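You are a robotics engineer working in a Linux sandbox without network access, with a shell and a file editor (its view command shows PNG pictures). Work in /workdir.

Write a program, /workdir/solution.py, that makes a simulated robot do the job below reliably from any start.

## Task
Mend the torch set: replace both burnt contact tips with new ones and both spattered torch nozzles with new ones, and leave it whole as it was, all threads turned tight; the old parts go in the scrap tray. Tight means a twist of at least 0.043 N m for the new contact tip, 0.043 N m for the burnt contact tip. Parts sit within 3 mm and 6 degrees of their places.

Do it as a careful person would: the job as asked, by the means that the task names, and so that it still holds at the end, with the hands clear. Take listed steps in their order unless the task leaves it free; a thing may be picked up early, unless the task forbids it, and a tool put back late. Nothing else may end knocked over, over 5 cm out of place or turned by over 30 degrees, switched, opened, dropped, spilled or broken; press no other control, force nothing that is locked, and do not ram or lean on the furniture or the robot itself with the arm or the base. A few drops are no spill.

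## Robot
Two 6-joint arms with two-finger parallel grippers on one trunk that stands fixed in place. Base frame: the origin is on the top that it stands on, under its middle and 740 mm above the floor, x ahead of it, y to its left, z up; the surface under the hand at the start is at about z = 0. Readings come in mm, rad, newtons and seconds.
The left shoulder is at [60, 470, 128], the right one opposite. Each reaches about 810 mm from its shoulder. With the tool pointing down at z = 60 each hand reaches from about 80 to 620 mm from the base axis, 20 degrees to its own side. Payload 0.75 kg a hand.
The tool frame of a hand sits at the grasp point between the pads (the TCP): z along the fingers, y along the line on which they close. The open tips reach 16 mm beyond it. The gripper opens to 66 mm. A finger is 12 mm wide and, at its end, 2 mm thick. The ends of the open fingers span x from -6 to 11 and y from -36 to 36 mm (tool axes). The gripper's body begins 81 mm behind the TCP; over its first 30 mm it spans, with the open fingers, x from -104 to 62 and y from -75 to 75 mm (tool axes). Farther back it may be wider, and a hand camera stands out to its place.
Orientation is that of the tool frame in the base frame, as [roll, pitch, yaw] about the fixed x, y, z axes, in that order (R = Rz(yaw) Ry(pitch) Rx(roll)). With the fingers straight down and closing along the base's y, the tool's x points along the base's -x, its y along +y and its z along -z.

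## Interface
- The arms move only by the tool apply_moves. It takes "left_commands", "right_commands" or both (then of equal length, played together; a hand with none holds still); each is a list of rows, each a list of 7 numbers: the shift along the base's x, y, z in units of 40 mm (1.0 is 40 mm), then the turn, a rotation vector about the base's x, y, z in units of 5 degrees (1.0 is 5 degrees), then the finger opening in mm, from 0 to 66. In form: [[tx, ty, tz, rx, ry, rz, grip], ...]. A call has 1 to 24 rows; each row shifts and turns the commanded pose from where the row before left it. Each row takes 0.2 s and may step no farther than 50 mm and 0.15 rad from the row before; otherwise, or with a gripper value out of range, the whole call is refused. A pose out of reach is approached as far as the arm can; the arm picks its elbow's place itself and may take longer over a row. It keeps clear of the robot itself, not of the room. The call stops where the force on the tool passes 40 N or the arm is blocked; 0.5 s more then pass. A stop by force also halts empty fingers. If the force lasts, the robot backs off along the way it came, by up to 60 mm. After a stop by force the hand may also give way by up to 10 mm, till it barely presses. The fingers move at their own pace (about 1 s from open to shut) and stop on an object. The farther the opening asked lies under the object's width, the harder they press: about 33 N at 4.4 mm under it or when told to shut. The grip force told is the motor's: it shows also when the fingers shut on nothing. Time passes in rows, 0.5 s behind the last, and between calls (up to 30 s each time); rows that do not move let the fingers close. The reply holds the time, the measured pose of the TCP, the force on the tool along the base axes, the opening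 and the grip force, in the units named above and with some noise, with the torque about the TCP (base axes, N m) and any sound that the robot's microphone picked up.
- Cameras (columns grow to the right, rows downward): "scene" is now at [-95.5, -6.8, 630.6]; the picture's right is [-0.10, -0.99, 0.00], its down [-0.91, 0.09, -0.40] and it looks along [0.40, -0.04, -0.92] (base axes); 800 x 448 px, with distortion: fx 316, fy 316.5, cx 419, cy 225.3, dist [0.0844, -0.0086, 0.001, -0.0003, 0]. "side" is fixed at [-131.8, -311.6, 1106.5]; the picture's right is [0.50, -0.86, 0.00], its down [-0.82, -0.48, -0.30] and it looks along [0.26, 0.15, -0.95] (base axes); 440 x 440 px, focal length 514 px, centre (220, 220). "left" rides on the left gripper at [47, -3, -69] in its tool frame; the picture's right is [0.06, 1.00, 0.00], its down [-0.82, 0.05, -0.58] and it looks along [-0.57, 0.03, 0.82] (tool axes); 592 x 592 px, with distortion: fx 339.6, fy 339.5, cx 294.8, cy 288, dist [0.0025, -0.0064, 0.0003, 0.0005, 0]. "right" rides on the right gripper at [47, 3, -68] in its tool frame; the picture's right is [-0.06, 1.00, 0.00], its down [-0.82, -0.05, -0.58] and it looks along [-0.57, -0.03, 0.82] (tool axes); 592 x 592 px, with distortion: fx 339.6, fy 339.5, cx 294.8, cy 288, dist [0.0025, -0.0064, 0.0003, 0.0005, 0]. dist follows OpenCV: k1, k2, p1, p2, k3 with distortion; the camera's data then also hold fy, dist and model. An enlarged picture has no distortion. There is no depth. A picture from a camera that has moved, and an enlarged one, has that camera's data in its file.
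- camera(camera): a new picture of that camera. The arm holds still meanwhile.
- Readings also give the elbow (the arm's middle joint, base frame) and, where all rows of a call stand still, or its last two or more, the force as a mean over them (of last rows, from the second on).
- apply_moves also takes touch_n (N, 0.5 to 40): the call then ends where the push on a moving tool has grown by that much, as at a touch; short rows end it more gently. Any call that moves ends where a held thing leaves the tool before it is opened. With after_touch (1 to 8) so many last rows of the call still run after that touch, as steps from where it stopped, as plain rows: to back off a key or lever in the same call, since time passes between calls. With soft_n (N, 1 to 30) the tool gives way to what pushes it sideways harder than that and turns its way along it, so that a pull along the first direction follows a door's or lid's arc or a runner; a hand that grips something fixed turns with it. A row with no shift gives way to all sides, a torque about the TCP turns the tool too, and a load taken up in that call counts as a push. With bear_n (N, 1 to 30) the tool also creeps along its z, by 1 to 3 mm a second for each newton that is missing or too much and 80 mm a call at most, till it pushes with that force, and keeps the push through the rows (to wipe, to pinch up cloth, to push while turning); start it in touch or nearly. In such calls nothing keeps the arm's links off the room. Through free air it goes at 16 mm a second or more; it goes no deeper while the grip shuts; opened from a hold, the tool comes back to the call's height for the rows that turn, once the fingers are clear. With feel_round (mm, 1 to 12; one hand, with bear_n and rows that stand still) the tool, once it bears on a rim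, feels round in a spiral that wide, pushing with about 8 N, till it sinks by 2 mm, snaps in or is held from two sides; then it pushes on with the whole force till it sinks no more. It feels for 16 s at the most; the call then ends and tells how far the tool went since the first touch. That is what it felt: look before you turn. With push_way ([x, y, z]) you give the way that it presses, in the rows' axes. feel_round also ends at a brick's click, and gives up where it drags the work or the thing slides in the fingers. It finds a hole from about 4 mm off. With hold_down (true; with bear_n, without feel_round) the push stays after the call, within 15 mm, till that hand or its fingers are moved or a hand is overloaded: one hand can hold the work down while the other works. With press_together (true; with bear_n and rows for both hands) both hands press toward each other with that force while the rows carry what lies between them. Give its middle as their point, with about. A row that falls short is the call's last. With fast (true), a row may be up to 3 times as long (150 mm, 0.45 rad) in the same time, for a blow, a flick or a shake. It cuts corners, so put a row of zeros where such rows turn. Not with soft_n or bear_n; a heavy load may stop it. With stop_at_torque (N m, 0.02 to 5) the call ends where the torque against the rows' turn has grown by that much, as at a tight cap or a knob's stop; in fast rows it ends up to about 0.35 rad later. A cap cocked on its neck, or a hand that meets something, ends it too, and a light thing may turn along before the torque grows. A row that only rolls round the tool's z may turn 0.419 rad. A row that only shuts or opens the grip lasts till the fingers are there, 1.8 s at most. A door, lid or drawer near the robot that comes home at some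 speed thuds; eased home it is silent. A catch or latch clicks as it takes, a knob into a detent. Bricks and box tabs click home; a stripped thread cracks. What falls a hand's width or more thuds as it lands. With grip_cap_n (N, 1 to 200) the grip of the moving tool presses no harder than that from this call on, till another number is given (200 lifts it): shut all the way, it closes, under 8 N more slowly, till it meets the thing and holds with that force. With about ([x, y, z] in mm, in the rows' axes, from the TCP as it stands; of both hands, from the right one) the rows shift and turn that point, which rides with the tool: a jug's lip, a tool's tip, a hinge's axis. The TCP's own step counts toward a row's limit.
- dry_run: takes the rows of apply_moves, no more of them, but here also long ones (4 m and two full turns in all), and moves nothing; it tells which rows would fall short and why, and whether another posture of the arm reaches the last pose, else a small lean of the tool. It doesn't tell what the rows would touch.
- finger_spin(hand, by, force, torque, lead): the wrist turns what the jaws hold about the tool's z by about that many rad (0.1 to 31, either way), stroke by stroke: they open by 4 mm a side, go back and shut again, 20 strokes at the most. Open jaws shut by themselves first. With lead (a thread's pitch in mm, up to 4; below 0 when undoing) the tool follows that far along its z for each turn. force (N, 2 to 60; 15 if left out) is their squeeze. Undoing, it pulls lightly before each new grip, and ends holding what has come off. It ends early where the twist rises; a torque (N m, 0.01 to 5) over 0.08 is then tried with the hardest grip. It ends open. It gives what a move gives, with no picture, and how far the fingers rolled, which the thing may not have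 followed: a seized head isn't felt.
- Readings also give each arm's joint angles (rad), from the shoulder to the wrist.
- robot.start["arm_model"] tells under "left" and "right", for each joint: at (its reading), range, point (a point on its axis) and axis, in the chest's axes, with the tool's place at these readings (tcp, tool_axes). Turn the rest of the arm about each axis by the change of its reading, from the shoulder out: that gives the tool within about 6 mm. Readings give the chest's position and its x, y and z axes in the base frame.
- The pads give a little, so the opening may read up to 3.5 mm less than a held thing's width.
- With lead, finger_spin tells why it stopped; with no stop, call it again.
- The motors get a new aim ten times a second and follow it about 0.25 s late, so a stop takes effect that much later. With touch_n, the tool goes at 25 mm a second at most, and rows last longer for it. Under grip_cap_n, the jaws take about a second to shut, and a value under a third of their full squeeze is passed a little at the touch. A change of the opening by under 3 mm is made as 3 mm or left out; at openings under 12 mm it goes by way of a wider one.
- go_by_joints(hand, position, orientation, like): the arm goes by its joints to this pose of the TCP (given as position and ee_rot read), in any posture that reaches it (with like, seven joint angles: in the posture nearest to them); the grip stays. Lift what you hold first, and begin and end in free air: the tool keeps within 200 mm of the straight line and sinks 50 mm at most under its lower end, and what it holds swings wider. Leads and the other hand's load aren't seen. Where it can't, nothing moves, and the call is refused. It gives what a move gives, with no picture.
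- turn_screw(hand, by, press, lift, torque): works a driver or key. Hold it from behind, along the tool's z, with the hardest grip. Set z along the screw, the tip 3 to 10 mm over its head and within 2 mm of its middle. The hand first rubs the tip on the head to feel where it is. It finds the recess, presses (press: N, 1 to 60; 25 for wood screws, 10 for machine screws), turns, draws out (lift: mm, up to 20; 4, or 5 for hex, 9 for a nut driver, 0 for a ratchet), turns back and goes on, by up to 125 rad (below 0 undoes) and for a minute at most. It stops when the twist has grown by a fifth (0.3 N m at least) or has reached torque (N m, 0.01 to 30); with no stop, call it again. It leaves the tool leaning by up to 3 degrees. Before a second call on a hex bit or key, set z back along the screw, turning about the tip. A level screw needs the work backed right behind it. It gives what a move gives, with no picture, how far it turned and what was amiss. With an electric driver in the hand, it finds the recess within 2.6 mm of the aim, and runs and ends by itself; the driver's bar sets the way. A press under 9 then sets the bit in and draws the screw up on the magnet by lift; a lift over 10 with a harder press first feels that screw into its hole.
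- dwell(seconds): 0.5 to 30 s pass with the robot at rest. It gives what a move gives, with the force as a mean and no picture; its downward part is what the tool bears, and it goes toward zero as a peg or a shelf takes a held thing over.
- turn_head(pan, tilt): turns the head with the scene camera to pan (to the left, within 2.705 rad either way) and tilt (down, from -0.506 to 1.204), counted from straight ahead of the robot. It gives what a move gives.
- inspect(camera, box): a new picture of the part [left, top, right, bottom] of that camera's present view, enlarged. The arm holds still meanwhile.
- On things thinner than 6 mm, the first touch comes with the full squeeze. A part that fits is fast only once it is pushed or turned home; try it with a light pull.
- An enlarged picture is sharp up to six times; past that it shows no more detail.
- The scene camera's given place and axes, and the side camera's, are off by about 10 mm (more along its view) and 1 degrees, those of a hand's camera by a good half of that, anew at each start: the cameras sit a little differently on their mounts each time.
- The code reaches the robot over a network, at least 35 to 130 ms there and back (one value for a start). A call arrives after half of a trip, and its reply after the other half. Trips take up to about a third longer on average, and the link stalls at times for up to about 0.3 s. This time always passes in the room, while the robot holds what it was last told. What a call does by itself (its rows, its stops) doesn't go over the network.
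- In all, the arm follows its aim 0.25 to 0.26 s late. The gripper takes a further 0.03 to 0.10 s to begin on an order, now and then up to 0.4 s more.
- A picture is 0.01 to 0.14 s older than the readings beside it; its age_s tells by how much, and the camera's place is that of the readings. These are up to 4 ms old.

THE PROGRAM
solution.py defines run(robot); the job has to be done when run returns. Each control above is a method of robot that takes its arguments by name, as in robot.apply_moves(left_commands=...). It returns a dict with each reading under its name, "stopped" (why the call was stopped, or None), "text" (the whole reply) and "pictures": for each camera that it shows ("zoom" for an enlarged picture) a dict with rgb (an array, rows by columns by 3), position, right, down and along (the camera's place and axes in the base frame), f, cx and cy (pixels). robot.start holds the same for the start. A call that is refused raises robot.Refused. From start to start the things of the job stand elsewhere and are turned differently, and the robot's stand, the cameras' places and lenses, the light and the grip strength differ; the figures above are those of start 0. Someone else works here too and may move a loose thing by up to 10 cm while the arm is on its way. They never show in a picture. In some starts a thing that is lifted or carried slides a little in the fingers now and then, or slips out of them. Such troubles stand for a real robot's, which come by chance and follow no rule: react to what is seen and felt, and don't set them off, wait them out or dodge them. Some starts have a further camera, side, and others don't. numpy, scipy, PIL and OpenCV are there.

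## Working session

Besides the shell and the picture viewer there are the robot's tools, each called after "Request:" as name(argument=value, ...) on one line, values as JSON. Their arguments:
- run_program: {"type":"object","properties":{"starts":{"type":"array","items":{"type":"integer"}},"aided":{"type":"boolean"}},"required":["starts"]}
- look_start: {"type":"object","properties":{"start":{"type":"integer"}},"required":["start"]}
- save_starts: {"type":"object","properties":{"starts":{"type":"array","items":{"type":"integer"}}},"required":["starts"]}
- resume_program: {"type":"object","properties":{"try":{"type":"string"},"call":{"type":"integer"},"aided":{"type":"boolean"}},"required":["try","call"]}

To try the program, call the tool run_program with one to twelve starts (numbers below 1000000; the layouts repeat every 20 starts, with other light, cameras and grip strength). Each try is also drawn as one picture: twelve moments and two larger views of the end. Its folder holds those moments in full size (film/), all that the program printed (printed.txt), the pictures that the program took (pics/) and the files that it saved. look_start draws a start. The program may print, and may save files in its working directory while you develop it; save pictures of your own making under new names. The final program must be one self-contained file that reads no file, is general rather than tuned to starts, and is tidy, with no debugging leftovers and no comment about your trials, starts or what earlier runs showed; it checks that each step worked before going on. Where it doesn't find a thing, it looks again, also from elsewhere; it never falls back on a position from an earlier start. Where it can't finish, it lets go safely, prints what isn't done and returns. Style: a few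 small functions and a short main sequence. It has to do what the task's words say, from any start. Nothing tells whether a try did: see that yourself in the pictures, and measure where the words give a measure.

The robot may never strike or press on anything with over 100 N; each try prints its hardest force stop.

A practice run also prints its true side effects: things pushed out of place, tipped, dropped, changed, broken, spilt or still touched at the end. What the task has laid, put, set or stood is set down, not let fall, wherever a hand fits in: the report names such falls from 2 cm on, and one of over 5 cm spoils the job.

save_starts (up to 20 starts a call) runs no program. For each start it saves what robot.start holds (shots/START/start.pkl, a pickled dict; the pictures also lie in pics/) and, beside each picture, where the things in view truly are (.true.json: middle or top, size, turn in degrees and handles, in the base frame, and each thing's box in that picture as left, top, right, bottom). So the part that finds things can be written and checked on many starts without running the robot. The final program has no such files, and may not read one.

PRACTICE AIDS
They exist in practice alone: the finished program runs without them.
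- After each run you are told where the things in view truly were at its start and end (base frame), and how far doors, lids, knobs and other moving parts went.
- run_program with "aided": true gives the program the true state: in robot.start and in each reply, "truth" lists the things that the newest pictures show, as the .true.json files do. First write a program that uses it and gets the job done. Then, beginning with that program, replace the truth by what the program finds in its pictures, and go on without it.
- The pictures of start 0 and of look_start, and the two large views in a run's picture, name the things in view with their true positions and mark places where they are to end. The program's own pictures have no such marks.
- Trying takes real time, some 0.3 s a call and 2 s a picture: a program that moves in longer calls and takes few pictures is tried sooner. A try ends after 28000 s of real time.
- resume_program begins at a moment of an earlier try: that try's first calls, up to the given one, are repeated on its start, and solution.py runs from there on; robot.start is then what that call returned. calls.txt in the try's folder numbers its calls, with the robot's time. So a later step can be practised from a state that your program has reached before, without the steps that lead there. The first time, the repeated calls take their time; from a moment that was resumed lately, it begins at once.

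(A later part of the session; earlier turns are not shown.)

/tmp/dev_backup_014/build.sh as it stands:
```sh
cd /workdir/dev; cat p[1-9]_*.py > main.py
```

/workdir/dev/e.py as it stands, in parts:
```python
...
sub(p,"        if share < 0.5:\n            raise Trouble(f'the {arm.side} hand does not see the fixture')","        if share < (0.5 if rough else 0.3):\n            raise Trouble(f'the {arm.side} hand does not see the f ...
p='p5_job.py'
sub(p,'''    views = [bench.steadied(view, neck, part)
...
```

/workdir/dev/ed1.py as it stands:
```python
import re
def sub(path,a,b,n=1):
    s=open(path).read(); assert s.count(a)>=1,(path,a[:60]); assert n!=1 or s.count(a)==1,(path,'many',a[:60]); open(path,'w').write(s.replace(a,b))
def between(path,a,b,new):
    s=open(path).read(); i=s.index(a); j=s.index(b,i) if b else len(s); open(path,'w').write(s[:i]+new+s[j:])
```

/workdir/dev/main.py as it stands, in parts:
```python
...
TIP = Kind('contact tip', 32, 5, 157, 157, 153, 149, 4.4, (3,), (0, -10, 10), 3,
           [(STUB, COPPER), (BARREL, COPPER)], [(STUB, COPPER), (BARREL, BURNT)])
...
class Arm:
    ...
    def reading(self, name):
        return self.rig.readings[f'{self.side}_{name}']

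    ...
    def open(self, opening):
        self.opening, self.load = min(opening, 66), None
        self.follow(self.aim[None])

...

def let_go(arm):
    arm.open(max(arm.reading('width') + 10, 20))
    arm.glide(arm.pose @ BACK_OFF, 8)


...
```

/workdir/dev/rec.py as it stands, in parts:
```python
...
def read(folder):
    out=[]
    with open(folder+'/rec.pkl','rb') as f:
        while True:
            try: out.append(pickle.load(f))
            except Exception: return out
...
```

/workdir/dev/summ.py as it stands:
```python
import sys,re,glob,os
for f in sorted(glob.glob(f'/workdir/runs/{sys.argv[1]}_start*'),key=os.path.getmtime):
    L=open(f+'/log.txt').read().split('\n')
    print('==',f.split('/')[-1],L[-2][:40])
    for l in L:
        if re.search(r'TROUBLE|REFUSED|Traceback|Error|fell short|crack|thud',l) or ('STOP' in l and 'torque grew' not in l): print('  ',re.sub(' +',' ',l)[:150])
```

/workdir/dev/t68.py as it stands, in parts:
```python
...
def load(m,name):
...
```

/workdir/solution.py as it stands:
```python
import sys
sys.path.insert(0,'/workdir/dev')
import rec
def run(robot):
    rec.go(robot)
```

```bash
cd /workdir/dev; n=$(grep -n "cannot be seen" /workdir/runs/054_start60/log.txt | head -1 | cut -d: -f1); sed -n "$((n-42)),$((n-14))p" /workdir/runs/054_start60/log.txt | sed 's/  */ /g' | cut -c1-230; grep survey /workdir/runs/054_start60/log.txt | grep tray | tail -5 | sed 's/  */ /g' | cut -c1-250; cat show.py; python show.py 054_start60 495 496 515 519
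```

```text
464 t763 fit 0.78 [ 0. 1.2 -0. 0. -0. 0.5] at [ 105. -313.4 -0. ]
466 t763 fit 0.98 [-0.2 -1.8 0.7 2. 0.8 -0. ] at [ 70. -213.5 10.7]
466 t763 fit 0.65 [ 0.3 -2.1 -0.3 -1.5 0.8 0. ] at [ 69.9 -213.8 10.4]
467 t763 fit 0.67 [ 0.5 -1.4 -4.2 -4.2 -3.6 -0. ] at [ 225.7 -249.7 11.1]
467 t763 fit 1.00 [-0.8 -0.7 4.6 -0.2 -5.9 0. ] at [ 225.4 -250.1 11.8]
467 t763 survey tray [ 25. 229.5 -0. ] holder [ 105. -313.4 -0. ] leaflet [350.2 39.8 0. ] n[ 69.7 -213.1 11.6][0.5 0.9 0. ] n[ 225.4 -250.1 11.8][-0.1 -1. 0. ]
468 t763 fit 0.74 [-0.1 -0. 0.2 0. 0. -0. ] at [ 150. -122.8 -0.1]
468 t763 > search 
468 t763 plan room -5.6 left [ 69.7 -213.1 11.6] toolz [ 0. -0.7 -0.7] w 25.0 o 47 skew 30 cost 2.1
468 t763 plan none
468 t763 plan room 3.9 right [ 69.7 -213.1 11.6] toolz [-0. 0. -1.] w 25.0 o 40 skew 15 cost 0.5
468 t763 plan room 4.5 right [ 225.4 -250.1 11.8] toolz [ 0. -0. -1.] w 25.0 o 35 skew 0 cost 0.0
468 t763 > pick 
469 t770 > travel right [ 225.7 -246.9 63.6] z [ 0. -0. -1.] q [ 0.9 -0.1 2.3 0. 1. -0.6]
472 t776 glide r [ 225.7 -246.9 63.6] miss [ 0.8 2.4 -2.2] 0.2 dq [ 2. 14. -7. 1. -4. 4.] F [0.3, 1.0, 0.7]
473 t776 fit 0.98 [-1. 0.3 -0.9 -0.6 -0.1 0. ] at [ 224.4 -249.2 12. ]
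473 t776 fit 0.62 [ 1. 0.7 0.6 -6.9 -0.4 -0. ] at [ 224.5 -249.4 12.5]
473 t776 > grab 
475 t778 glide r [ 224.8 -245.9 45.8] miss [-0.1 -0.4 -1.4] 0.2 dq [-0. 4. 2. -1. -3. 1.] F [1.2, 0.5, -0.5]
476 t780 glide r [ 224.8 -245.9 45.8] miss [-0.1 -0.4 -1.1] 0.3 dq [ 1. 4. 0. -2. 0. 5.] F [0.3, -0.1, -0.3]
477 t781 glide r [ 224.8 -245.9 45.8] miss [ 0.1 0.2 -1. ] 0.1 dq [ 2. 3. 1. -3. -4. 4.] F [1.1, 0.1, 0.4]
478 t786 glide r [ 224.8 -245.9 18.8] miss [-0.7 -0.9 -0.3] 0.4 dq [-1. -0. 2. 2. 2. -8.] F [-1.1, 0.2, -1.2]
478 t786 creep r miss [-0.7 -0.9 -0.3] F [-1.1, 0.2, -1.2]
479 t787 shut w 23.8 f 33.2 p [ 224.5 -246.8 18.7]
480 t789 glide r [ 224.8 -245.9 48.8] miss [0.2 2. 0.2] 0.2 dq [ 4. 6. -8. -1. 4. 3.] F [0.2, 1.1, -1.2]
480 t789 > put_on 
480 t789 > travel right [ 154.4 -128.1 218.7] z [-0.7 0.8 -0. ] q [0.7 0. 2.3 1.6 1.6 0.8]
481 t792 glide r [ 224.9 -243.9 214.4] miss [-0.9 -0.6 -1.7] 0.3 dq [ 1. -3. 8. 1. -5. -5.] F [-0.7, 0.3, -1.7]
484 t800 glide r [ 154.4 -128.1 218.7] miss [ 0.3 -1. 2.3] 0.5 dq [-3. -8. -1. -2. 1. -0.] F [0.6, 0.9, -1.0]
357 t578 survey tray [ 25. 229.4 -0. ] holder [ 105. -313.5 -0. ] leaflet [348.8 38.3 0. ] n[ 69.8 -213.3 11.5][ 0.5 0.9 -0. ] n[ 225.4 -250.3 11.8][-0.1 -1. 0. ] c[ 237.4 -329.2 4.3][ 0.2 -1. -0. ]
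467 t763 survey tray [ 25. 229.5 -0. ] holder [ 105. -313.4 -0. ] leaflet [350.2 39.8 0. ] n[ 69.7 -213.1 11.6][0.5 0.9 0. ] n[ 225.4 -250.1 11.8][-0.1 -1. 0. ]
517 t856 survey tray [ 25. 229.5 -0. ] holder [ 104.9 -313.5 -0. ] leaflet [348.9 38.3 0. ] n[ 69.7 -213.3 11.6][0.5 0.9 0. ]
521 t856 survey tray [ 25. 229.5 -0. ] holder [ 104.9 -313.5 -0. ] leaflet [350.2 39.7 0. ] n[ 69.7 -213.3 11.6][0.5 0.9 0. ]
593 t973 survey tray [ 24.9 229.6 -0. ] holder [ 104.7 -309.4 -0. ] leaflet [348.9 38.3 0. ] n[ 310.5 -489.6 11.9][ 1. -0.3 0. ]
"""replay a try and draw the fits made at the given call numbers"""
import rec,sys,numpy as np,cv2,glob,os
from vis import save,tile
def show(folder,ns,size=300,path=None,pick=None,cols=4):
    ims=[]
    def entry(m,R):
        f=m.fit
        def fit(views,body,T,*a,**k):
            r=f(views,body,T,*a,**k)
            if R.n in ns and (pick is None or pick(body)):
                for v in views:
                    im=np.clip(255*(v.rgb/255)**.75,0,255).astype(np.uint8); uv=v.project(np.vstack([c for c,_ in m.placed(r[0],body)]))
                    lo=np.maximum(uv.min(0)-25,0); hi=np.minimum(uv.max(0)+25,im.shape[1::-1]); c=(lo+hi)/2; h=max(hi-lo)/2
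                    sc=size/(2*h); M=np.array([[sc,0,size/2-sc*c[0]],[0,sc,size/2-sc*c[1]]]); out=cv2.warpAffine(im,M,(size,size),flags=cv2.INTER_CUBIC)
                    p,n,t=m.outline(v,body,r[0])
                    for u in v.project(m.moved(r[0],p))@M[:,:2].T+M[:,2]: cv2.circle(out,tuple(np.int32(u+.5)),1,(0,255,0),-1)
                    cv2.putText(out,f'{R.n} {r[1]:.2f}',(3,14),0,.5,(255,255,0),1); ims.append(out)
            if R.n>max(ns): raise rec.Done
            return r
        m.fit=fit; m.run(R)
    rec.go(None,entry,folder,10**6,'/workdir/dev/tmp',path or folder+'/main_copy.py')
    save(tile(ims,min(cols,len(ims))))
if __name__=='__main__':
    show(f'/workdir/runs/{sys.argv[1]}',[int(x) for x in sys.argv[2:]])
renew: the nozzle cannot be seen in the fingers
```

View /workdir/dev/m.png

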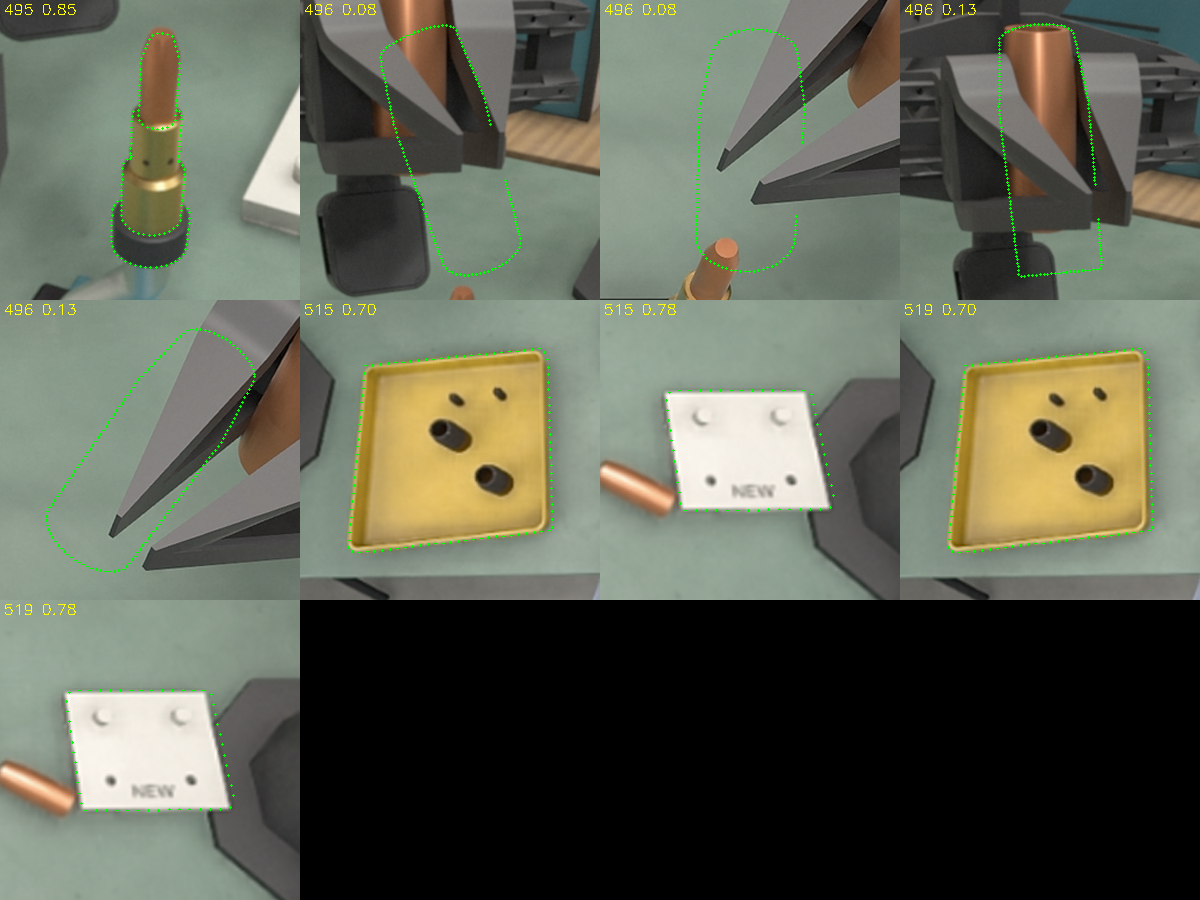

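```bash
cd /workdir/dev; python - <<'EOF'
import rec,numpy as np
from scipy.spatial.transform import Rotation
R=rec.read('/workdir/runs/054_start60')
for n in [*range(479,486),*range(496,506),510,514,522,523]:
    nm,k,r=R[n]
    if 'right_width' in r:
        z=Rotation.from_euler('xyz',r['right_ee_rot']).as_matrix()[:,2]
        print(n,nm,r['time'],r['right_width'],r['right_gripper_force'],r['right_position'],z.round(1),[l for l in r['text'].split('\n') if 'heard' in l], len(k.get('right_commands',[])))
EOF
```

```text
479 apply_moves 787.0 23.8 33.2 [220.7, -260.1, 18.8] [-0. -0. -1.] [] 1
480 apply_moves 789.0 23.8 33.2 [221.1, -257.1, 49.1] [-0. -0. -1.] [] 7
481 apply_moves 792.2 10.6 32.9 [219.9, -257.7, 212.7] [-0. -0. -1.] [] 10
482 apply_moves 796.8 10.6 32.7 [152.1, -140.8, 306.2] [-0.7  0.8 -0. ] [] 20
483 go_by_joints 797.6 10.6 33.0 [152.5, -141.0, 306.5] [-0.6  0.8 -0. ] [] 0
484 apply_moves 799.5 10.6 32.9 [153.3, -141.4, 223.0] [-0.6  0.8  0. ] [] 7
485 apply_moves 805.0 10.4 33.4 [153.2, -141.5, 223.0] [-0.6  0.8  0. ] [] 0
497 dwell 819.1 10.4 32.4 [153.3, -139.8, 211.0] [-0.6  0.8  0. ] [] 0
498 apply_moves 822.0 10.4 32.4 [150.6, -142.3, 308.5] [-0.6  0.8  0. ] [] 7
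499 apply_moves 825.8 10.4 33.0 [315.4, -331.2, 202.7] [-0.1 -0.  -1. ] [] 16
500 go_by_joints 826.5 10.4 32.9 [316.6, -331.9, 203.7] [-0. -0. -1.] [] 0
501 apply_moves 829.0 10.4 32.4 [317.8, -333.3, 55.6] [-0.  0. -1.] [] 9
502 apply_moves 834.5 10.4 33.3 [316.8, -330.7, 17.7] [-0. -0. -1.] [] 24
503 apply_moves 835.5 10.4 33.0 [317.2, -331.2, 17.5] [-0. -0. -1.] [] 2
504 apply_moves 836.5 21.0 1.0 [318.0, -330.7, 17.4] [-0. -0. -1.] [] 1
505 apply_moves 838.8 20.2 31.0 [316.9, -329.5, 61.8] [-0.  0. -1.] [] 9
510 apply_moves 850.2 20.2 31.5 [317.1, -329.1, 62.5] [-0. -0. -1.] [] 0
514 apply_moves 856.5 20.2 30.9 [253.0, -481.4, 335.0] [-0.  0. -1.] [] 4
523 apply_moves 862.1 39.2 0.1 [253.1, -480.6, 335.0] [-0.  0. -1.] ['heard: thud'] 1
```

```bash
cd /workdir/dev; grep -l "cannot be seen in the fingers" /workdir/runs/*/log.txt; cat > t81.py <<'EOF'
import glob,rec,numpy as np,os
for f in sorted(glob.glob('/workdir/runs/0[2-5]*_start*')):
    if not os.path.exists(f+'/rec.pkl'): continue
    R=rec.read(f); w={'left':None,'right':None}
    for n,(nm,k,r) in enumerate(R):
        for s in w:
            if s+'_width' not in r: continue
            c=k.get(s+'_commands')
            if c is not None:
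                if c[-1][6]>0: w[s]=None; continue
                if w[s] is None: w[s]=r[s+'_width']; continue
            if w[s] is not None and abs(r[s+'_width']-w[s])>1.5:
                print(f.split('/')[-1],n,s,w[s],'->',r[s+'_width'],r[s+'_position'],(r.get('stopped') or '')[28:70]); w[s]=r[s+'_width']
EOF
time python t81.py | awk '$6>2.5'
```

```text
/workdir/runs/016_start23/log.txt
/workdir/runs/016_start24/log.txt
/workdir/runs/016_start34/log.txt
/workdir/runs/017_start43/log.txt
/workdir/runs/017_start45/log.txt
/workdir/runs/017_start50/log.txt
/workdir/runs/017_start55/log.txt
/workdir/runs/017_start58/log.txt
/workdir/runs/024_start116/log.txt
/workdir/runs/028_start136/log.txt
/workdir/runs/028_start156/log.txt
/workdir/runs/054_start60/log.txt
020_start63 561 right 23.6 -> 21.8 [197.3, -84.3, 165.7] 
020_start94 802 right 23.6 -> 21.6 [138.0, 6.7, 240.3] 
024_start111 696 right 22.8 -> 21.1 [32.8, -324.8, 51.8] 
028_start137 59 left 24.0 -> 21.3 [146.7, 228.1, 224.0] 
035_start313 502 left 23.7 -> 22.1 [211.1, -80.9, 143.2] : it sank and bears again, or is held from
035_start313 527 right 24.2 -> 12.4 [225.4, -70.5, 105.1] 
036_start4025 59 left 23.4 -> 19.9 [187.1, 268.5, 205.0] 
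039_start159 517 right 23.5 -> 21.2 [142.4, -136.1, 289.6] 
054_start60 481 right 23.8 -> 10.6 [219.9, -257.7, 212.7] 
real	0m23.093s
user	0m6.631s
sys	0m2.656s
```

```bash
cd /workdir/dev; python - <<'EOF'
from ed1 import sub
sub('p5_job.py','''def let_go(arm):
    arm.open(max(arm.reading('width') + 10, 20))
''','''def let_go(arm):
    """Opens wide enough to free a load that has slid up between the fingers too, and draws back."""
    arm.open(max(arm.reading('width'), 2 * (arm.load.kind if arm.load else TIP).radius) + 10)
''')
EOF
sh build.sh; awk 'length>120' main.py; cat inject.py | head -60; n=$(grep -n "^527 " /workdir/runs/035_start313/log.txt | head -1 | cut -d: -f1); sed -n "$((n-6)),$((n+14))p" /workdir/runs/035_start313/log.txt | sed 's/  */ /g' | cut -c1-170
```

```text
"""Practice only: lets an old part fall at a chosen moment, to exercise the recovery."""
import numpy as np, os
def entry(m,R):
    tag=int(os.getcwd().split('start')[-1]) if 'start' in os.getcwd() and os.getcwd().split('start')[-1].isdigit() else int(abs(R.start['right_position'][0]*10+R.start['left_position'][1]*10))
    mode=tag%3; when=(tag//3)%4
    print('inject',mode,when)
    real=m.discard; count=[0]
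    def discard(bench,arm):
        count[0]+=1
        if count[0]-1==when:
            if mode:
                place=m.best_place(bench,arm,m.tray_places(bench,arm.load.kind))
                goal=m.shift(z=80)@place@m.inv(arm.load.pose)
                if mode==1: goal=m.shift(0,-130,0)@goal
                bench.travel(arm,goal)
            arm.open(66)
            raise m.Trouble('dropped on purpose')
        return real(bench,arm)
    m.discard=discard
    bench=m.Bench(R)
    m.attempt(bench,m.prepare)
    for kind in (m.NOZZLE,m.TIP):
        for side in ('right','left'):
            if not m.attempt(bench,m.scrap,side,kind): print('FAILED',side,kind.name); return m.attempt(bench,m.free_hands)
    m.attempt(bench,m.free_hands)sed: invalid option -- '6'
Usage: sed [OPTION]... {script-only-if-no-other-script} [input-file]...

  -n, --quiet, --silent
                 suppress automatic printing of pattern space
      --debug
                 annotate program execution
  -e script, --expression=script
                 add the script to the commands to be executed
  -f script-file, --file=script-file
                 add the contents of script-file to the commands to be executed
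  --follow-symlinks
                 follow symlinks when processing in place
  -i[SUFFIX], --in-place[=SUFFIX]
                 edit files in place (makes backup if SUFFIX supplied)
  -l N, --line-length=N
                 specify the desired line-wrap length for the 'l' command
  --posix
                 disable all GNU extensions.
  -E, -r, --regexp-extended
                 use extended regular expressions in the script
                 (for portability use POSIX -E).
  -s, --separate
                 consider files as separate rather than as a single,
                 continuous long stream.
      --sandbox
                 operate in sandbox mode (disable e/r/w commands).
  -u, --unbuffered
                 load minimal amounts of data from the input files and flush
                 the output buffers more often
  -z, --null-data
                 separate lines by NUL characters
      --help     display this help and exit
      --version  output version information and exit

If no -e, --expression, -f, or --file option is given, then the first
non-option argument is taken as the sed script to interpret.  All
remaining arguments are names of input files; if no input files are
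specified, then the standard input is read.

GNU sed home page: <https://www.gnu.org/software/sed/>.
General help using GNU software: <https://www.gnu.org/gethelp/>.
```

```bash
cd /workdir/dev; sed -n '500,506p' /workdir/runs/054_start60/calls.txt | cut -c1-150; printf "import sys\nsys.path.insert(0,'/workdir/dev')\nimport rec\ndef run(robot):\n    rec.go(robot,replay='/workdir/runs/054_start60',upto=503)\n" > /workdir/solution.py
```

```text
500 826.5 s go_by_joints
501 829.0 s apply_moves
502 834.5 s apply_moves
503 835.5 s apply_moves
504 836.5 s apply_moves
505 838.8 s apply_moves
506 840.4 s apply_moves
```

Request:
resume_program(try="054_start60", call=503, aided=false)

```text
start 60: the program ran to its end; ended at 1133 s after 163 calls; force stops 0; side effects: none; picture: runs/055_start60/film.png
truly, at the start (base frame, mm): new contact tip middle [266.0, -418.0, 5.0], turned -3.0 degrees; new torch nozzle middle [65.0, -224.0, 13.0], turned 151.0 degrees; new contact tip middle [232.0, -341.0, 5.0], turned 101.0 degrees; new torch nozzle middle [220.0, -262.0, 13.0], turned -6.0 degrees; burnt contact tip middle [147.0, 15.0, 149.0], turned -90.0 degrees; burnt contact tip middle [147.0, -135.0, 149.0], turned -90.0 degrees; spattered torch nozzle middle [147.0, 15.0, 135.0], turned -90.0 degrees; spattered torch nozzle middle [147.0, -135.0, 135.0], turned -90.0 degrees; scrap tray top [24.0, 219.0, 4.0], turned -84.0 degrees; tripod work light middle [99.0, 856.0, -40.0], turned 90.0 degrees
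truly, at the end (base frame, mm): new contact tip middle [147.0, -135.0, 149.0], turned 164.0 degrees; new torch nozzle middle [147.0, 15.0, 135.0], turned -53.0 degrees; new contact tip middle [147.0, 15.0, 149.0], turned -44.0 degrees; new torch nozzle middle [147.0, -135.0, 135.0], turned -65.0 degrees; burnt contact tip middle [73.0, 223.0, 20.0], turned 9.0 degrees; burnt contact tip middle [80.0, 177.0, 20.0], turned -23.0 degrees; spattered torch nozzle middle [-14.0, 170.0, 34.0], turned -119.0 degrees; spattered torch nozzle middle [32.0, 219.0, 34.0], turned -150.0 degrees; scrap tray top [24.0, 219.0, 4.0], turned -84.0 degrees; tripod work light middle [99.0, 856.0, -40.0], turned 90.0 degrees
renew: the nozzle cannot be seen in the fingers
```

```bash
cd /workdir/dev; python summ.py 055 | grep -v "force on the tool changed"; grep survey /workdir/runs/055_start60/log.txt | grep tray | tail -3 | sed 's/  */ /g' | cut -c1-250; printf "import sys\nsys.path.insert(0,'/workdir/dev')\nimport rec\ndef run(robot):\n    rec.go(robot)\n" > /workdir/solution.py
```

```text
== 055_start60 666 t1133  END real 295
   496 t817 TROUBLE watch the nozzle cannot be seen in the fingers
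518 t887 survey tray [ 25. 229.5 -0. ] holder [ 104.9 -313.5 -0. ] leaflet [350.2 39.7 0. ] n[ 69.6 -213.2 11.9][0.5 0.9 0. ] n[ 320.8 -317.6 11.8][-0.9 -0.5 -0. ]
523 t887 survey tray [ 25. 229.5 -0. ] holder [ 105. -313.6 -0. ] leaflet [350.2 39.7 0. ] n[ 69.7 -213.3 11.6][0.5 0.9 0. ] n[ 320.8 -317.6 11.8][-0.9 -0.5 0. ]
593 t1007 survey tray [ 24.9 229.6 -0. ] holder [ 104.9 -313.6 -0. ] leaflet [348.9 38.3 0. ] n[ 69.7 -213.3 11.7][0.5 0.9 0. ]
```

Request:
run_program(starts=[7000,7001,7002,7003,7004,7005,7006,7007,7008,7009,7010,7011], aided=false)

```text
start 7000: the program ran to its end; ended at 1003 s after 602 calls; force stops 0; side effects: none; picture: runs/056_start7000/film.png
truly, at the start (base frame, mm): new contact tip middle [266.0, -418.0, 5.0], turned -3.0 degrees; new torch nozzle middle [65.0, -224.0, 13.0], turned 151.0 degrees; new contact tip middle [232.0, -341.0, 5.0], turned 101.0 degrees; new torch nozzle middle [220.0, -262.0, 13.0], turned -6.0 degrees; burnt contact tip middle [147.0, 15.0, 149.0], turned -90.0 degrees; burnt contact tip middle [147.0, -135.0, 149.0], turned -90.0 degrees; spattered torch nozzle middle [147.0, 15.0, 135.0], turned -90.0 degrees; spattered torch nozzle middle [147.0, -135.0, 135.0], turned -90.0 degrees; scrap tray top [24.0, 219.0, 4.0], turned -84.0 degrees; tripod work light middle [99.0, 856.0, -40.0], turned 90.0 degrees
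truly, at the end (base frame, mm): new contact tip middle [147.0, 15.0, 149.0], turned -57.0 degrees; new torch nozzle middle [147.0, 15.0, 135.0], turned -47.0 degrees; new contact tip middle [147.0, -135.0, 149.0], turned 74.0 degrees; new torch nozzle middle [147.0, -135.0, 135.0], turned -48.0 degrees; burnt contact tip middle [76.0, 221.0, 20.0], turned 8.0 degrees; burnt contact tip middle [79.0, 179.0, 20.0], turned -24.0 degrees; spattered torch nozzle middle [-13.0, 171.0, 34.0], turned -118.0 degrees; spattered torch nozzle middle [32.0, 220.0, 34.0], turned -150.0 degrees; scrap tray top [24.0, 219.0, 4.0], turned -84.0 degrees; tripod work light middle [99.0, 856.0, -40.0], turned 90.0 degrees
renew: the right arm stopped in row 8 (right hand): the held thing left the tool

start 7001: the program ran to its end; ended at 994 s after 622 calls; force stops 1, the hardest at 49 N; side effects: none; picture: runs/056_start7001/film.png
truly, at the start (base frame, mm): new contact tip middle [133.0, -221.0, 5.0], turned 129.0 degrees; new torch nozzle middle [103.0, -16.0, 13.0], turned -115.0 degrees; new contact tip middle [21.0, -317.0, 5.0], turned -45.0 degrees; new torch nozzle middle [274.0, -13.0, 12.0], turned -23.0 degrees; burnt contact tip middle [197.0, 15.0, 149.0], turned -90.0 degrees; burnt contact tip middle [197.0, -135.0, 149.0], turned -90.0 degrees; spattered torch nozzle middle [197.0, 15.0, 135.0], turned -90.0 degrees; spattered torch nozzle middle [197.0, -135.0, 135.0], turned -90.0 degrees; scrap tray top [177.0, 222.0, 4.0], turned -88.0 degrees; torch neck leaflet middle [424.0, 66.0, 133.0], turned -85.0 degrees; tripod work light middle [149.0, 856.0, -40.0], turned 90.0 degrees; scrap tray middle [177.0, 222.0, 15.0], turned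 -88.0 degrees
truly, at the end (base frame, mm): new contact tip middle [197.0, -135.0, 149.0], turned -32.0 degrees; new torch nozzle middle [197.0, -135.0, 135.0], turned -77.0 degrees; new contact tip middle [197.0, 15.0, 149.0], turned 170.0 degrees; new torch nozzle middle [300.0, 58.0, 13.0], turned -17.0 degrees; burnt contact tip middle [184.0, 176.0, 20.0], turned 46.0 degrees; burnt contact tip middle [228.0, 269.0, 20.0], turned 7.0 degrees; spattered torch nozzle middle [139.0, 175.0, 34.0], turned -121.0 degrees; spattered torch nozzle middle [228.0, 224.0, 34.0], turned -28.0 degrees; scrap tray top [177.0, 222.0, 4.0], turned -88.0 degrees; tripod work light middle [149.0, 856.0, -40.0], turned 90.0 degrees; scrap tray middle [177.0, 222.0, 15.0], turned -88.0 degrees
renew: the nozzle is no longer where it was
renew: no hand fits in at the nozzle
renew: no hand fits in at the nozzle
renew: no hand fits in at the nozzle
renew: no hand fits in at the nozzle
renew: the left arm stopped in row 8 (left hand): the force on the tool passed its limit at 49 N (the readings are from after the stop)
Not done: renew the left nozzle.

start 7002: the program ran to its end; ended at 966 s after 599 calls; force stops 0; side effects: none; picture: runs/056_start7002/film.png
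truly, at the start (base frame, mm): new contact tip middle [53.0, -249.0, 5.0], turned 101.0 degrees; new torch nozzle middle [115.0, -84.0, 13.0], turned -107.0 degrees; new contact tip middle [40.0, -73.0, 5.0], turned -140.0 degrees; new torch nozzle middle [24.0, -185.0, 13.0], turned -173.0 degrees; burnt contact tip middle [197.0, 15.0, 149.0], turned -90.0 degrees; burnt contact tip middle [197.0, -135.0, 149.0], turned -90.0 degrees; spattered torch nozzle middle [197.0, 15.0, 135.0], turned -90.0 degrees; spattered torch nozzle middle [197.0, -135.0, 135.0], turned -90.0 degrees; scrap tray top [104.0, 196.0, 4.0], turned -67.0 degrees; tripod work light middle [149.0, 856.0, -40.0], turned 90.0 degrees
truly, at the end (base frame, mm): new contact tip middle [197.0, -135.0, 149.0], turned -79.0 degrees; new torch nozzle middle [197.0, 15.0, 135.0], turned 152.0 degrees; new contact tip middle [197.0, 15.0, 149.0], turned 19.0 degrees; new torch nozzle middle [197.0, -135.0, 135.0], turned -119.0 degrees; burnt contact tip middle [168.0, 177.0, 20.0], turned 36.0 degrees; burnt contact tip middle [71.0, 182.0, 20.0], turned 68.0 degrees; spattered torch nozzle middle [87.0, 139.0, 34.0], turned -121.0 degrees; spattered torch nozzle middle [111.0, 200.0, 34.0], turned -148.0 degrees; scrap tray top [104.0, 196.0, 4.0], turned -67.0 degrees; tripod work light middle [149.0, 856.0, -40.0], turned 90.0 degrees

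start 7003: the program ran to its end; ended at 994 s after 597 calls; force stops 0; side effects: none; picture: runs/056_start7003/film.png
truly, at the start (base frame, mm): new contact tip middle [293.0, -127.0, 5.0], turned 169.0 degrees; new torch nozzle middle [83.0, 12.0, 13.0], turned -6.0 degrees; new contact tip middle [94.0, -122.0, 5.0], turned 21.0 degrees; new torch nozzle middle [237.0, -277.0, 13.0], turned 10.0 degrees; burnt contact tip middle [197.0, 65.0, 149.0], turned -90.0 degrees; burnt contact tip middle [197.0, -85.0, 149.0], turned -90.0 degrees; spattered torch nozzle middle [197.0, 65.0, 135.0], turned -90.0 degrees; spattered torch nozzle middle [197.0, -85.0, 135.0], turned -90.0 degrees; scrap tray top [116.0, 259.0, 4.0], turned -79.0 degrees; torch neck leaflet middle [438.0, 83.0, 133.0], turned -90.0 degrees; scrap tray middle [116.0, 259.0, 15.0], turned -79.0 degrees
truly, at the end (base frame, mm): new contact tip middle [197.0, 65.0, 149.0], turned 177.0 degrees; new torch nozzle middle [197.0, 65.0, 135.0], turned -173.0 degrees; new contact tip middle [197.0, -85.0, 149.0], turned 180.0 degrees; new torch nozzle middle [197.0, -85.0, 135.0], turned -144.0 degrees; burnt contact tip middle [175.0, 224.0, 20.0], turned 75.0 degrees; burnt contact tip middle [123.0, 259.0, 20.0], turned 98.0 degrees; spattered torch nozzle middle [85.0, 206.0, 34.0], turned 0.0 degrees; spattered torch nozzle middle [169.0, 269.0, 34.0], turned -148.0 degrees; scrap tray top [116.0, 259.0, 4.0], turned -79.0 degrees; scrap tray middle [116.0, 259.0, 15.0], turned -79.0 degrees; tripod work light middle [149.0, 906.0, -40.0], turned 90.0 degrees

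start 7004: the program ran to its end; ended at 953 s after 574 calls; force stops 0; side effects: none; picture: runs/056_start7004/film.png
truly, at the start (base frame, mm): new contact tip middle [231.0, -53.0, 5.0], turned 154.0 degrees; new torch nozzle middle [150.0, -247.0, 12.0], turned -85.0 degrees; new contact tip middle [34.0, -163.0, 5.0], turned 57.0 degrees; new torch nozzle middle [126.0, -220.0, 12.0], turned -57.0 degrees; burnt contact tip middle [147.0, 15.0, 149.0], turned -90.0 degrees; burnt contact tip middle [147.0, -135.0, 149.0], turned -90.0 degrees; spattered torch nozzle middle [147.0, 15.0, 135.0], turned -90.0 degrees; spattered torch nozzle middle [147.0, -135.0, 135.0], turned -90.0 degrees; scrap tray top [100.0, 203.0, 4.0], turned -63.0 degrees; torch neck leaflet middle [378.0, -167.0, 133.0], turned -95.0 degrees; tripod work light middle [99.0, 856.0, -40.0], turned 90.0 degrees
truly, at the end (base frame, mm): new contact tip middle [147.0, 15.0, 149.0], turned 52.0 degrees; new torch nozzle middle [147.0, -135.0, 135.0], turned 138.0 degrees; new contact tip middle [147.0, -135.0, 149.0], turned -175.0 degrees; new torch nozzle middle [147.0, 15.0, 135.0], turned -3.0 degrees; burnt contact tip middle [60.0, 180.0, 20.0], turned 130.0 degrees; burnt contact tip middle [77.0, 139.0, 20.0], turned 71.0 degrees; spattered torch nozzle middle [163.0, 184.0, 34.0], turned -89.0 degrees; spattered torch nozzle middle [100.0, 202.0, 34.0], turned -148.0 degrees; scrap tray top [100.0, 203.0, 4.0], turned -63.0 degrees; tripod work light middle [99.0, 856.0, -40.0], turned 90.0 degrees; torch neck leaflet middle [378.0, -167.0, 133.0], turned -95.0 degrees

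start 7005: the program ran to its end; ended at 1006 s after 596 calls; force stops 0; side effects: none; picture: runs/056_start7005/film.png
truly, at the start (base frame, mm): new contact tip middle [21.0, -193.0, 5.0], turned 165.0 degrees; new torch nozzle middle [188.0, -84.0, 22.0], turned -75.0 degrees; new contact tip middle [257.0, -277.0, 5.0], turned 17.0 degrees; new torch nozzle middle [59.0, -113.0, 13.0], turned 109.0 degrees; burnt contact tip middle [147.0, 15.0, 149.0], turned -90.0 degrees; burnt contact tip middle [147.0, -135.0, 149.0], turned -90.0 degrees; spattered torch nozzle middle [147.0, 15.0, 135.0], turned -90.0 degrees; spattered torch nozzle middle [147.0, -135.0, 135.0], turned -90.0 degrees; scrap tray top [146.0, 272.0, 4.0], turned -72.0 degrees; scrap tray middle [146.0, 272.0, 15.0], turned -72.0 degrees; tripod work light middle [99.0, 856.0, -40.0], turned 90.0 degrees
truly, at the end (base frame, mm): new contact tip middle [147.0, 15.0, 149.0], turned -135.0 degrees; new torch nozzle middle [147.0, 15.0, 135.0], turned -61.0 degrees; new contact tip middle [147.0, -135.0, 149.0], turned -41.0 degrees; new torch nozzle middle [147.0, -135.0, 135.0], turned -57.0 degrees; burnt contact tip middle [150.0, 273.0, 20.0], turned 31.0 degrees; burnt contact tip middle [108.0, 261.0, 20.0], turned 13.0 degrees; spattered torch nozzle middle [124.0, 216.0, 34.0], turned 32.0 degrees; spattered torch nozzle middle [195.0, 288.0, 34.0], turned 123.0 degrees; scrap tray top [146.0, 271.0, 4.0], turned -72.0 degrees; scrap tray middle [146.0, 271.0, 15.0], turned -72.0 degrees; tripod work light middle [99.0, 856.0, -40.0], turned 90.0 degrees
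renew: the contact tip is no longer where it was

start 7006: the program ran to its end; ended at 1006 s after 579 calls; force stops 0; side effects: none; picture: runs/056_start7006/film.png
truly, at the start (base frame, mm): new contact tip middle [173.0, -243.0, 5.0], turned 24.0 degrees; new torch nozzle middle [222.0, -142.0, 13.0], turned 9.0 degrees; new contact tip middle [3.0, -153.0, 5.0], turned 142.0 degrees; new torch nozzle middle [241.0, -54.0, 13.0], turned 178.0 degrees; burnt contact tip middle [147.0, 15.0, 149.0], turned -90.0 degrees; burnt contact tip middle [147.0, -135.0, 149.0], turned -90.0 degrees; spattered torch nozzle middle [147.0, 15.0, 135.0], turned -90.0 degrees; spattered torch nozzle middle [147.0, -135.0, 135.0], turned -90.0 degrees; scrap tray top [120.0, 234.0, 4.0], turned -80.0 degrees; torch neck leaflet middle [415.0, -98.0, 133.0], turned -81.0 degrees; tripod work light middle [99.0, 856.0, -40.0], turned 90.0 degrees; scrap tray middle [120.0, 234.0, 15.0], turned -80.0 degrees
truly, at the end (base frame, mm): new contact tip middle [147.0, 15.0, 149.0], turned -87.0 degrees; new torch nozzle middle [147.0, 15.0, 135.0], turned -54.0 degrees; new contact tip middle [147.0, -135.0, 149.0], turned -102.0 degrees; new torch nozzle middle [147.0, -135.0, 135.0], turned -55.0 degrees; burnt contact tip middle [179.0, 199.0, 20.0], turned 160.0 degrees; burnt contact tip middle [84.0, 226.0, 20.0], turned -3.0 degrees; spattered torch nozzle middle [136.0, 189.0, 34.0], turned -88.0 degrees; spattered torch nozzle middle [172.0, 243.0, 34.0], turned -120.0 degrees; scrap tray top [120.0, 234.0, 4.0], turned -80.0 degrees; tripod work light middle [99.0, 856.0, -40.0], turned 90.0 degrees; scrap tray middle [120.0, 234.0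, 15.0], turned -80.0 degrees
renew: the nozzle is no longer where it was

start 7007: the program ran to its end; ended at 931 s after 571 calls; force stops 0; side effects: none; picture: runs/056_start7007/film.png
truly, at the start (base frame, mm): new contact tip middle [107.0, -135.0, 5.0], turned -86.0 degrees; new torch nozzle middle [40.0, -166.0, 13.0], turned 66.0 degrees; new contact tip middle [31.0, -299.0, 5.0], turned -2.0 degrees; new torch nozzle middle [32.0, -237.0, 13.0], turned -161.0 degrees; burnt contact tip middle [197.0, 65.0, 149.0], turned -90.0 degrees; burnt contact tip middle [197.0, -85.0, 149.0], turned -90.0 degrees; spattered torch nozzle middle [197.0, 65.0, 135.0], turned -90.0 degrees; spattered torch nozzle middle [197.0, -85.0, 135.0], turned -90.0 degrees; scrap tray top [141.0, 252.0, 4.0], turned -80.0 degrees; scrap tray middle [141.0, 252.0, 15.0], turned -80.0 degrees
truly, at the end (base frame, mm): new contact tip middle [197.0, -85.0, 149.0], turned -48.0 degrees; new torch nozzle middle [197.0, -85.0, 135.0], turned -178.0 degrees; new contact tip middle [197.0, 65.0, 149.0], turned -143.0 degrees; new torch nozzle middle [197.0, 65.0, 135.0], turned 127.0 degrees; burnt contact tip middle [150.0, 206.0, 20.0], turned 13.0 degrees; burnt contact tip middle [144.0, 249.0, 20.0], turned 94.0 degrees; spattered torch nozzle middle [110.0, 197.0, 34.0], turned -121.0 degrees; spattered torch nozzle middle [187.0, 259.0, 34.0], turned -149.0 degrees; scrap tray top [141.0, 252.0, 4.0], turned -80.0 degrees; scrap tray middle [141.0, 252.0, 15.0], turned -80.0 degrees; tripod work light middle [149.0, 906.0, -40.0], turned 90.0 degrees

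start 7008: the program ran to its end; ended at 1056 s after 604 calls; force stops 0; side effects: none; picture: runs/056_start7008/film.png
truly, at the start (base frame, mm): new contact tip middle [259.0, -353.0, 5.0], turned 22.0 degrees; new torch nozzle middle [75.0, -234.0, 13.0], turned 88.0 degrees; new contact tip middle [98.0, -179.0, 5.0], turned -86.0 degrees; new torch nozzle middle [253.0, -392.0, 13.0], turned 164.0 degrees; burnt contact tip middle [197.0, 15.0, 149.0], turned -90.0 degrees; burnt contact tip middle [197.0, -135.0, 149.0], turned -90.0 degrees; spattered torch nozzle middle [197.0, 15.0, 135.0], turned -90.0 degrees; spattered torch nozzle middle [197.0, -135.0, 135.0], turned -90.0 degrees; scrap tray top [176.0, 237.0, 4.0], turned -60.0 degrees; torch neck leaflet middle [469.0, -80.0, 133.0], turned -81.0 degrees; tripod work light middle [149.0, 856.0, -40.0], turned 90.0 degrees; scrap tray middle [176.0, 237.0, 15.0], turned -60.0 degrees
truly, at the end (base frame, mm): new contact tip middle [197.0, 15.0, 149.0], turned -77.0 degrees; new torch nozzle middle [197.0, -135.0, 135.0], turned -87.0 degrees; new contact tip middle [197.0, -135.0, 149.0], turned 150.0 degrees; new torch nozzle middle [197.0, 15.0, 135.0], turned 131.0 degrees; burnt contact tip middle [144.0, 216.0, 20.0], turned 139.0 degrees; burnt contact tip middle [183.0, 238.0, 20.0], turned 103.0 degrees; spattered torch nozzle middle [167.0, 173.0, 34.0], turned 0.0 degrees; spattered torch nozzle middle [229.0, 262.0, 34.0], turned -117.0 degrees; scrap tray top [176.0, 236.0, 4.0], turned -60.0 degrees; tripod work light middle [149.0, 856.0, -40.0], turned 90.0 degrees; scrap tray middle [176.0, 236.0, 15.0], turned -60.0 degrees

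start 7009: the program ran to its end; ended at 991 s after 610 calls; force stops 0; side effects: none; picture: runs/056_start7009/film.png
truly, at the start (base frame, mm): new contact tip middle [252.0, -215.0, 5.0], turned 119.0 degrees; new torch nozzle middle [93.0, -136.0, 13.0], turned -180.0 degrees; new contact tip middle [117.0, -78.0, 5.0], turned -180.0 degrees; new torch nozzle middle [52.0, -255.0, 13.0], turned -124.0 degrees; burnt contact tip middle [197.0, 65.0, 149.0], turned -90.0 degrees; burnt contact tip middle [197.0, -85.0, 149.0], turned -90.0 degrees; spattered torch nozzle middle [197.0, 65.0, 135.0], turned -90.0 degrees; spattered torch nozzle middle [197.0, -85.0, 135.0], turned -90.0 degrees; scrap tray top [162.0, 258.0, 4.0], turned -81.0 degrees; torch neck leaflet middle [441.0, -105.0, 133.0], turned -103.0 degrees; scrap tray middle [162.0, 258.0, 15.0], turned -81.0 degrees
truly, at the end (base frame, mm): new contact tip middle [197.0, -85.0, 149.0], turned -69.0 degrees; new torch nozzle middle [197.0, 65.0, 135.0], turned 176.0 degrees; new contact tip middle [197.0, 65.0, 149.0], turned -177.0 degrees; new torch nozzle middle [197.0, -85.0, 135.0], turned -35.0 degrees; burnt contact tip middle [125.0, 253.0, 20.0], turned 131.0 degrees; burnt contact tip middle [131.0, 209.0, 20.0], turned 83.0 degrees; spattered torch nozzle middle [222.0, 226.0, 34.0], turned -91.0 degrees; spattered torch nozzle middle [171.0, 261.0, 34.0], turned -149.0 degrees; scrap tray top [163.0, 258.0, 4.0], turned -81.0 degrees; scrap tray middle [163.0, 258.0, 15.0], turned -81.0 degrees; tripod work light middle [149.0, 906.0, -40.0], turned 90.0 degrees
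renew: the right arm stopped in row 6 (right hand): the held thing left the tool

start 7010: the program ran to its end; ended at 1033 s after 607 calls; force stops 0; side effects: none; picture: runs/056_start7010/film.png
truly, at the start (base frame, mm): new contact tip middle [277.0, -208.0, 5.0], turned 136.0 degrees; new torch nozzle middle [48.0, -102.0, 13.0], turned 86.0 degrees; new contact tip middle [315.0, -75.0, 5.0], turned -60.0 degrees; new torch nozzle middle [211.0, 26.0, 23.0], turned 88.0 degrees; burnt contact tip middle [197.0, 115.0, 149.0], turned -90.0 degrees; burnt contact tip middle [197.0, -35.0, 149.0], turned -90.0 degrees; spattered torch nozzle middle [197.0, 115.0, 135.0], turned -90.0 degrees; spattered torch nozzle middle [197.0, -35.0, 135.0], turned -90.0 degrees; scrap tray top [118.0, 263.0, 4.0], turned -61.0 degrees; torch neck leaflet middle [442.0, -22.0, 133.0], turned -90.0 degrees; scrap tray middle [118.0, 263.0, 15.0], turned -61.0 degrees
truly, at the end (base frame, mm): new contact tip middle [197.0, -35.0, 149.0], turned -72.0 degrees; new torch nozzle middle [197.0, -35.0, 135.0], turned -59.0 degrees; new contact tip middle [197.0, 115.0, 149.0], turned -37.0 degrees; new torch nozzle middle [197.0, 115.0, 135.0], turned 42.0 degrees; burnt contact tip middle [88.0, 247.0, 20.0], turned 134.0 degrees; burnt contact tip middle [127.0, 268.0, 20.0], turned 94.0 degrees; spattered torch nozzle middle [109.0, 204.0, 34.0], turned -30.0 degrees; spattered torch nozzle middle [166.0, 290.0, 34.0], turned 1.0 degrees; scrap tray top [118.0, 263.0, 4.0], turned -61.0 degrees; scrap tray middle [118.0, 263.0, 15.0], turned -61.0 degrees

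start 7011: the program ran to its end; ended at 1008 s after 584 calls; force stops 0; side effects: none; picture: runs/056_start7011/film.png
truly, at the start (base frame, mm): new contact tip middle [242.0, -313.0, 5.0], turned -175.0 degrees; new torch nozzle middle [25.0, -323.0, 13.0], turned 142.0 degrees; new contact tip middle [69.0, -115.0, 5.0], turned -13.0 degrees; new torch nozzle middle [122.0, -124.0, 13.0], turned -110.0 degrees; burnt contact tip middle [197.0, 65.0, 149.0], turned -90.0 degrees; burnt contact tip middle [197.0, -85.0, 149.0], turned -90.0 degrees; spattered torch nozzle middle [197.0, 65.0, 135.0], turned -90.0 degrees; spattered torch nozzle middle [197.0, -85.0, 135.0], turned -90.0 degrees; scrap tray top [234.0, 306.0, 4.0], turned -109.0 degrees; scrap tray middle [234.0, 306.0, 15.0], turned -109.0 degrees; torch neck leaflet middle [433.0, -60.0, 133.0], turned -105.0 degrees; tripod work light middle [149.0, 906.0, -40.0], turned 90.0 degrees
truly, at the end (base frame, mm): new contact tip middle [197.0, -85.0, 149.0], turned -174.0 degrees; new torch nozzle middle [197.0, 65.0, 135.0], turned -73.0 degrees; new contact tip middle [197.0, 65.0, 149.0], turned 151.0 degrees; new torch nozzle middle [197.0, -85.0, 135.0], turned -148.0 degrees; burnt contact tip middle [242.0, 310.0, 20.0], turned 41.0 degrees; burnt contact tip middle [227.0, 267.0, 20.0], turned 131.0 degrees; spattered torch nozzle middle [256.0, 351.0, 34.0], turned 61.0 degrees; spattered torch nozzle middle [285.0, 292.0, 34.0], turned -122.0 degrees; scrap tray top [234.0, 306.0, 4.0], turned -109.0 degrees; scrap tray middle [234.0, 306.0, 15.0], turned -109.0 degrees; tripod work light middle [149.0, 906.0, -40.0], turned 90.0 degrees
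```

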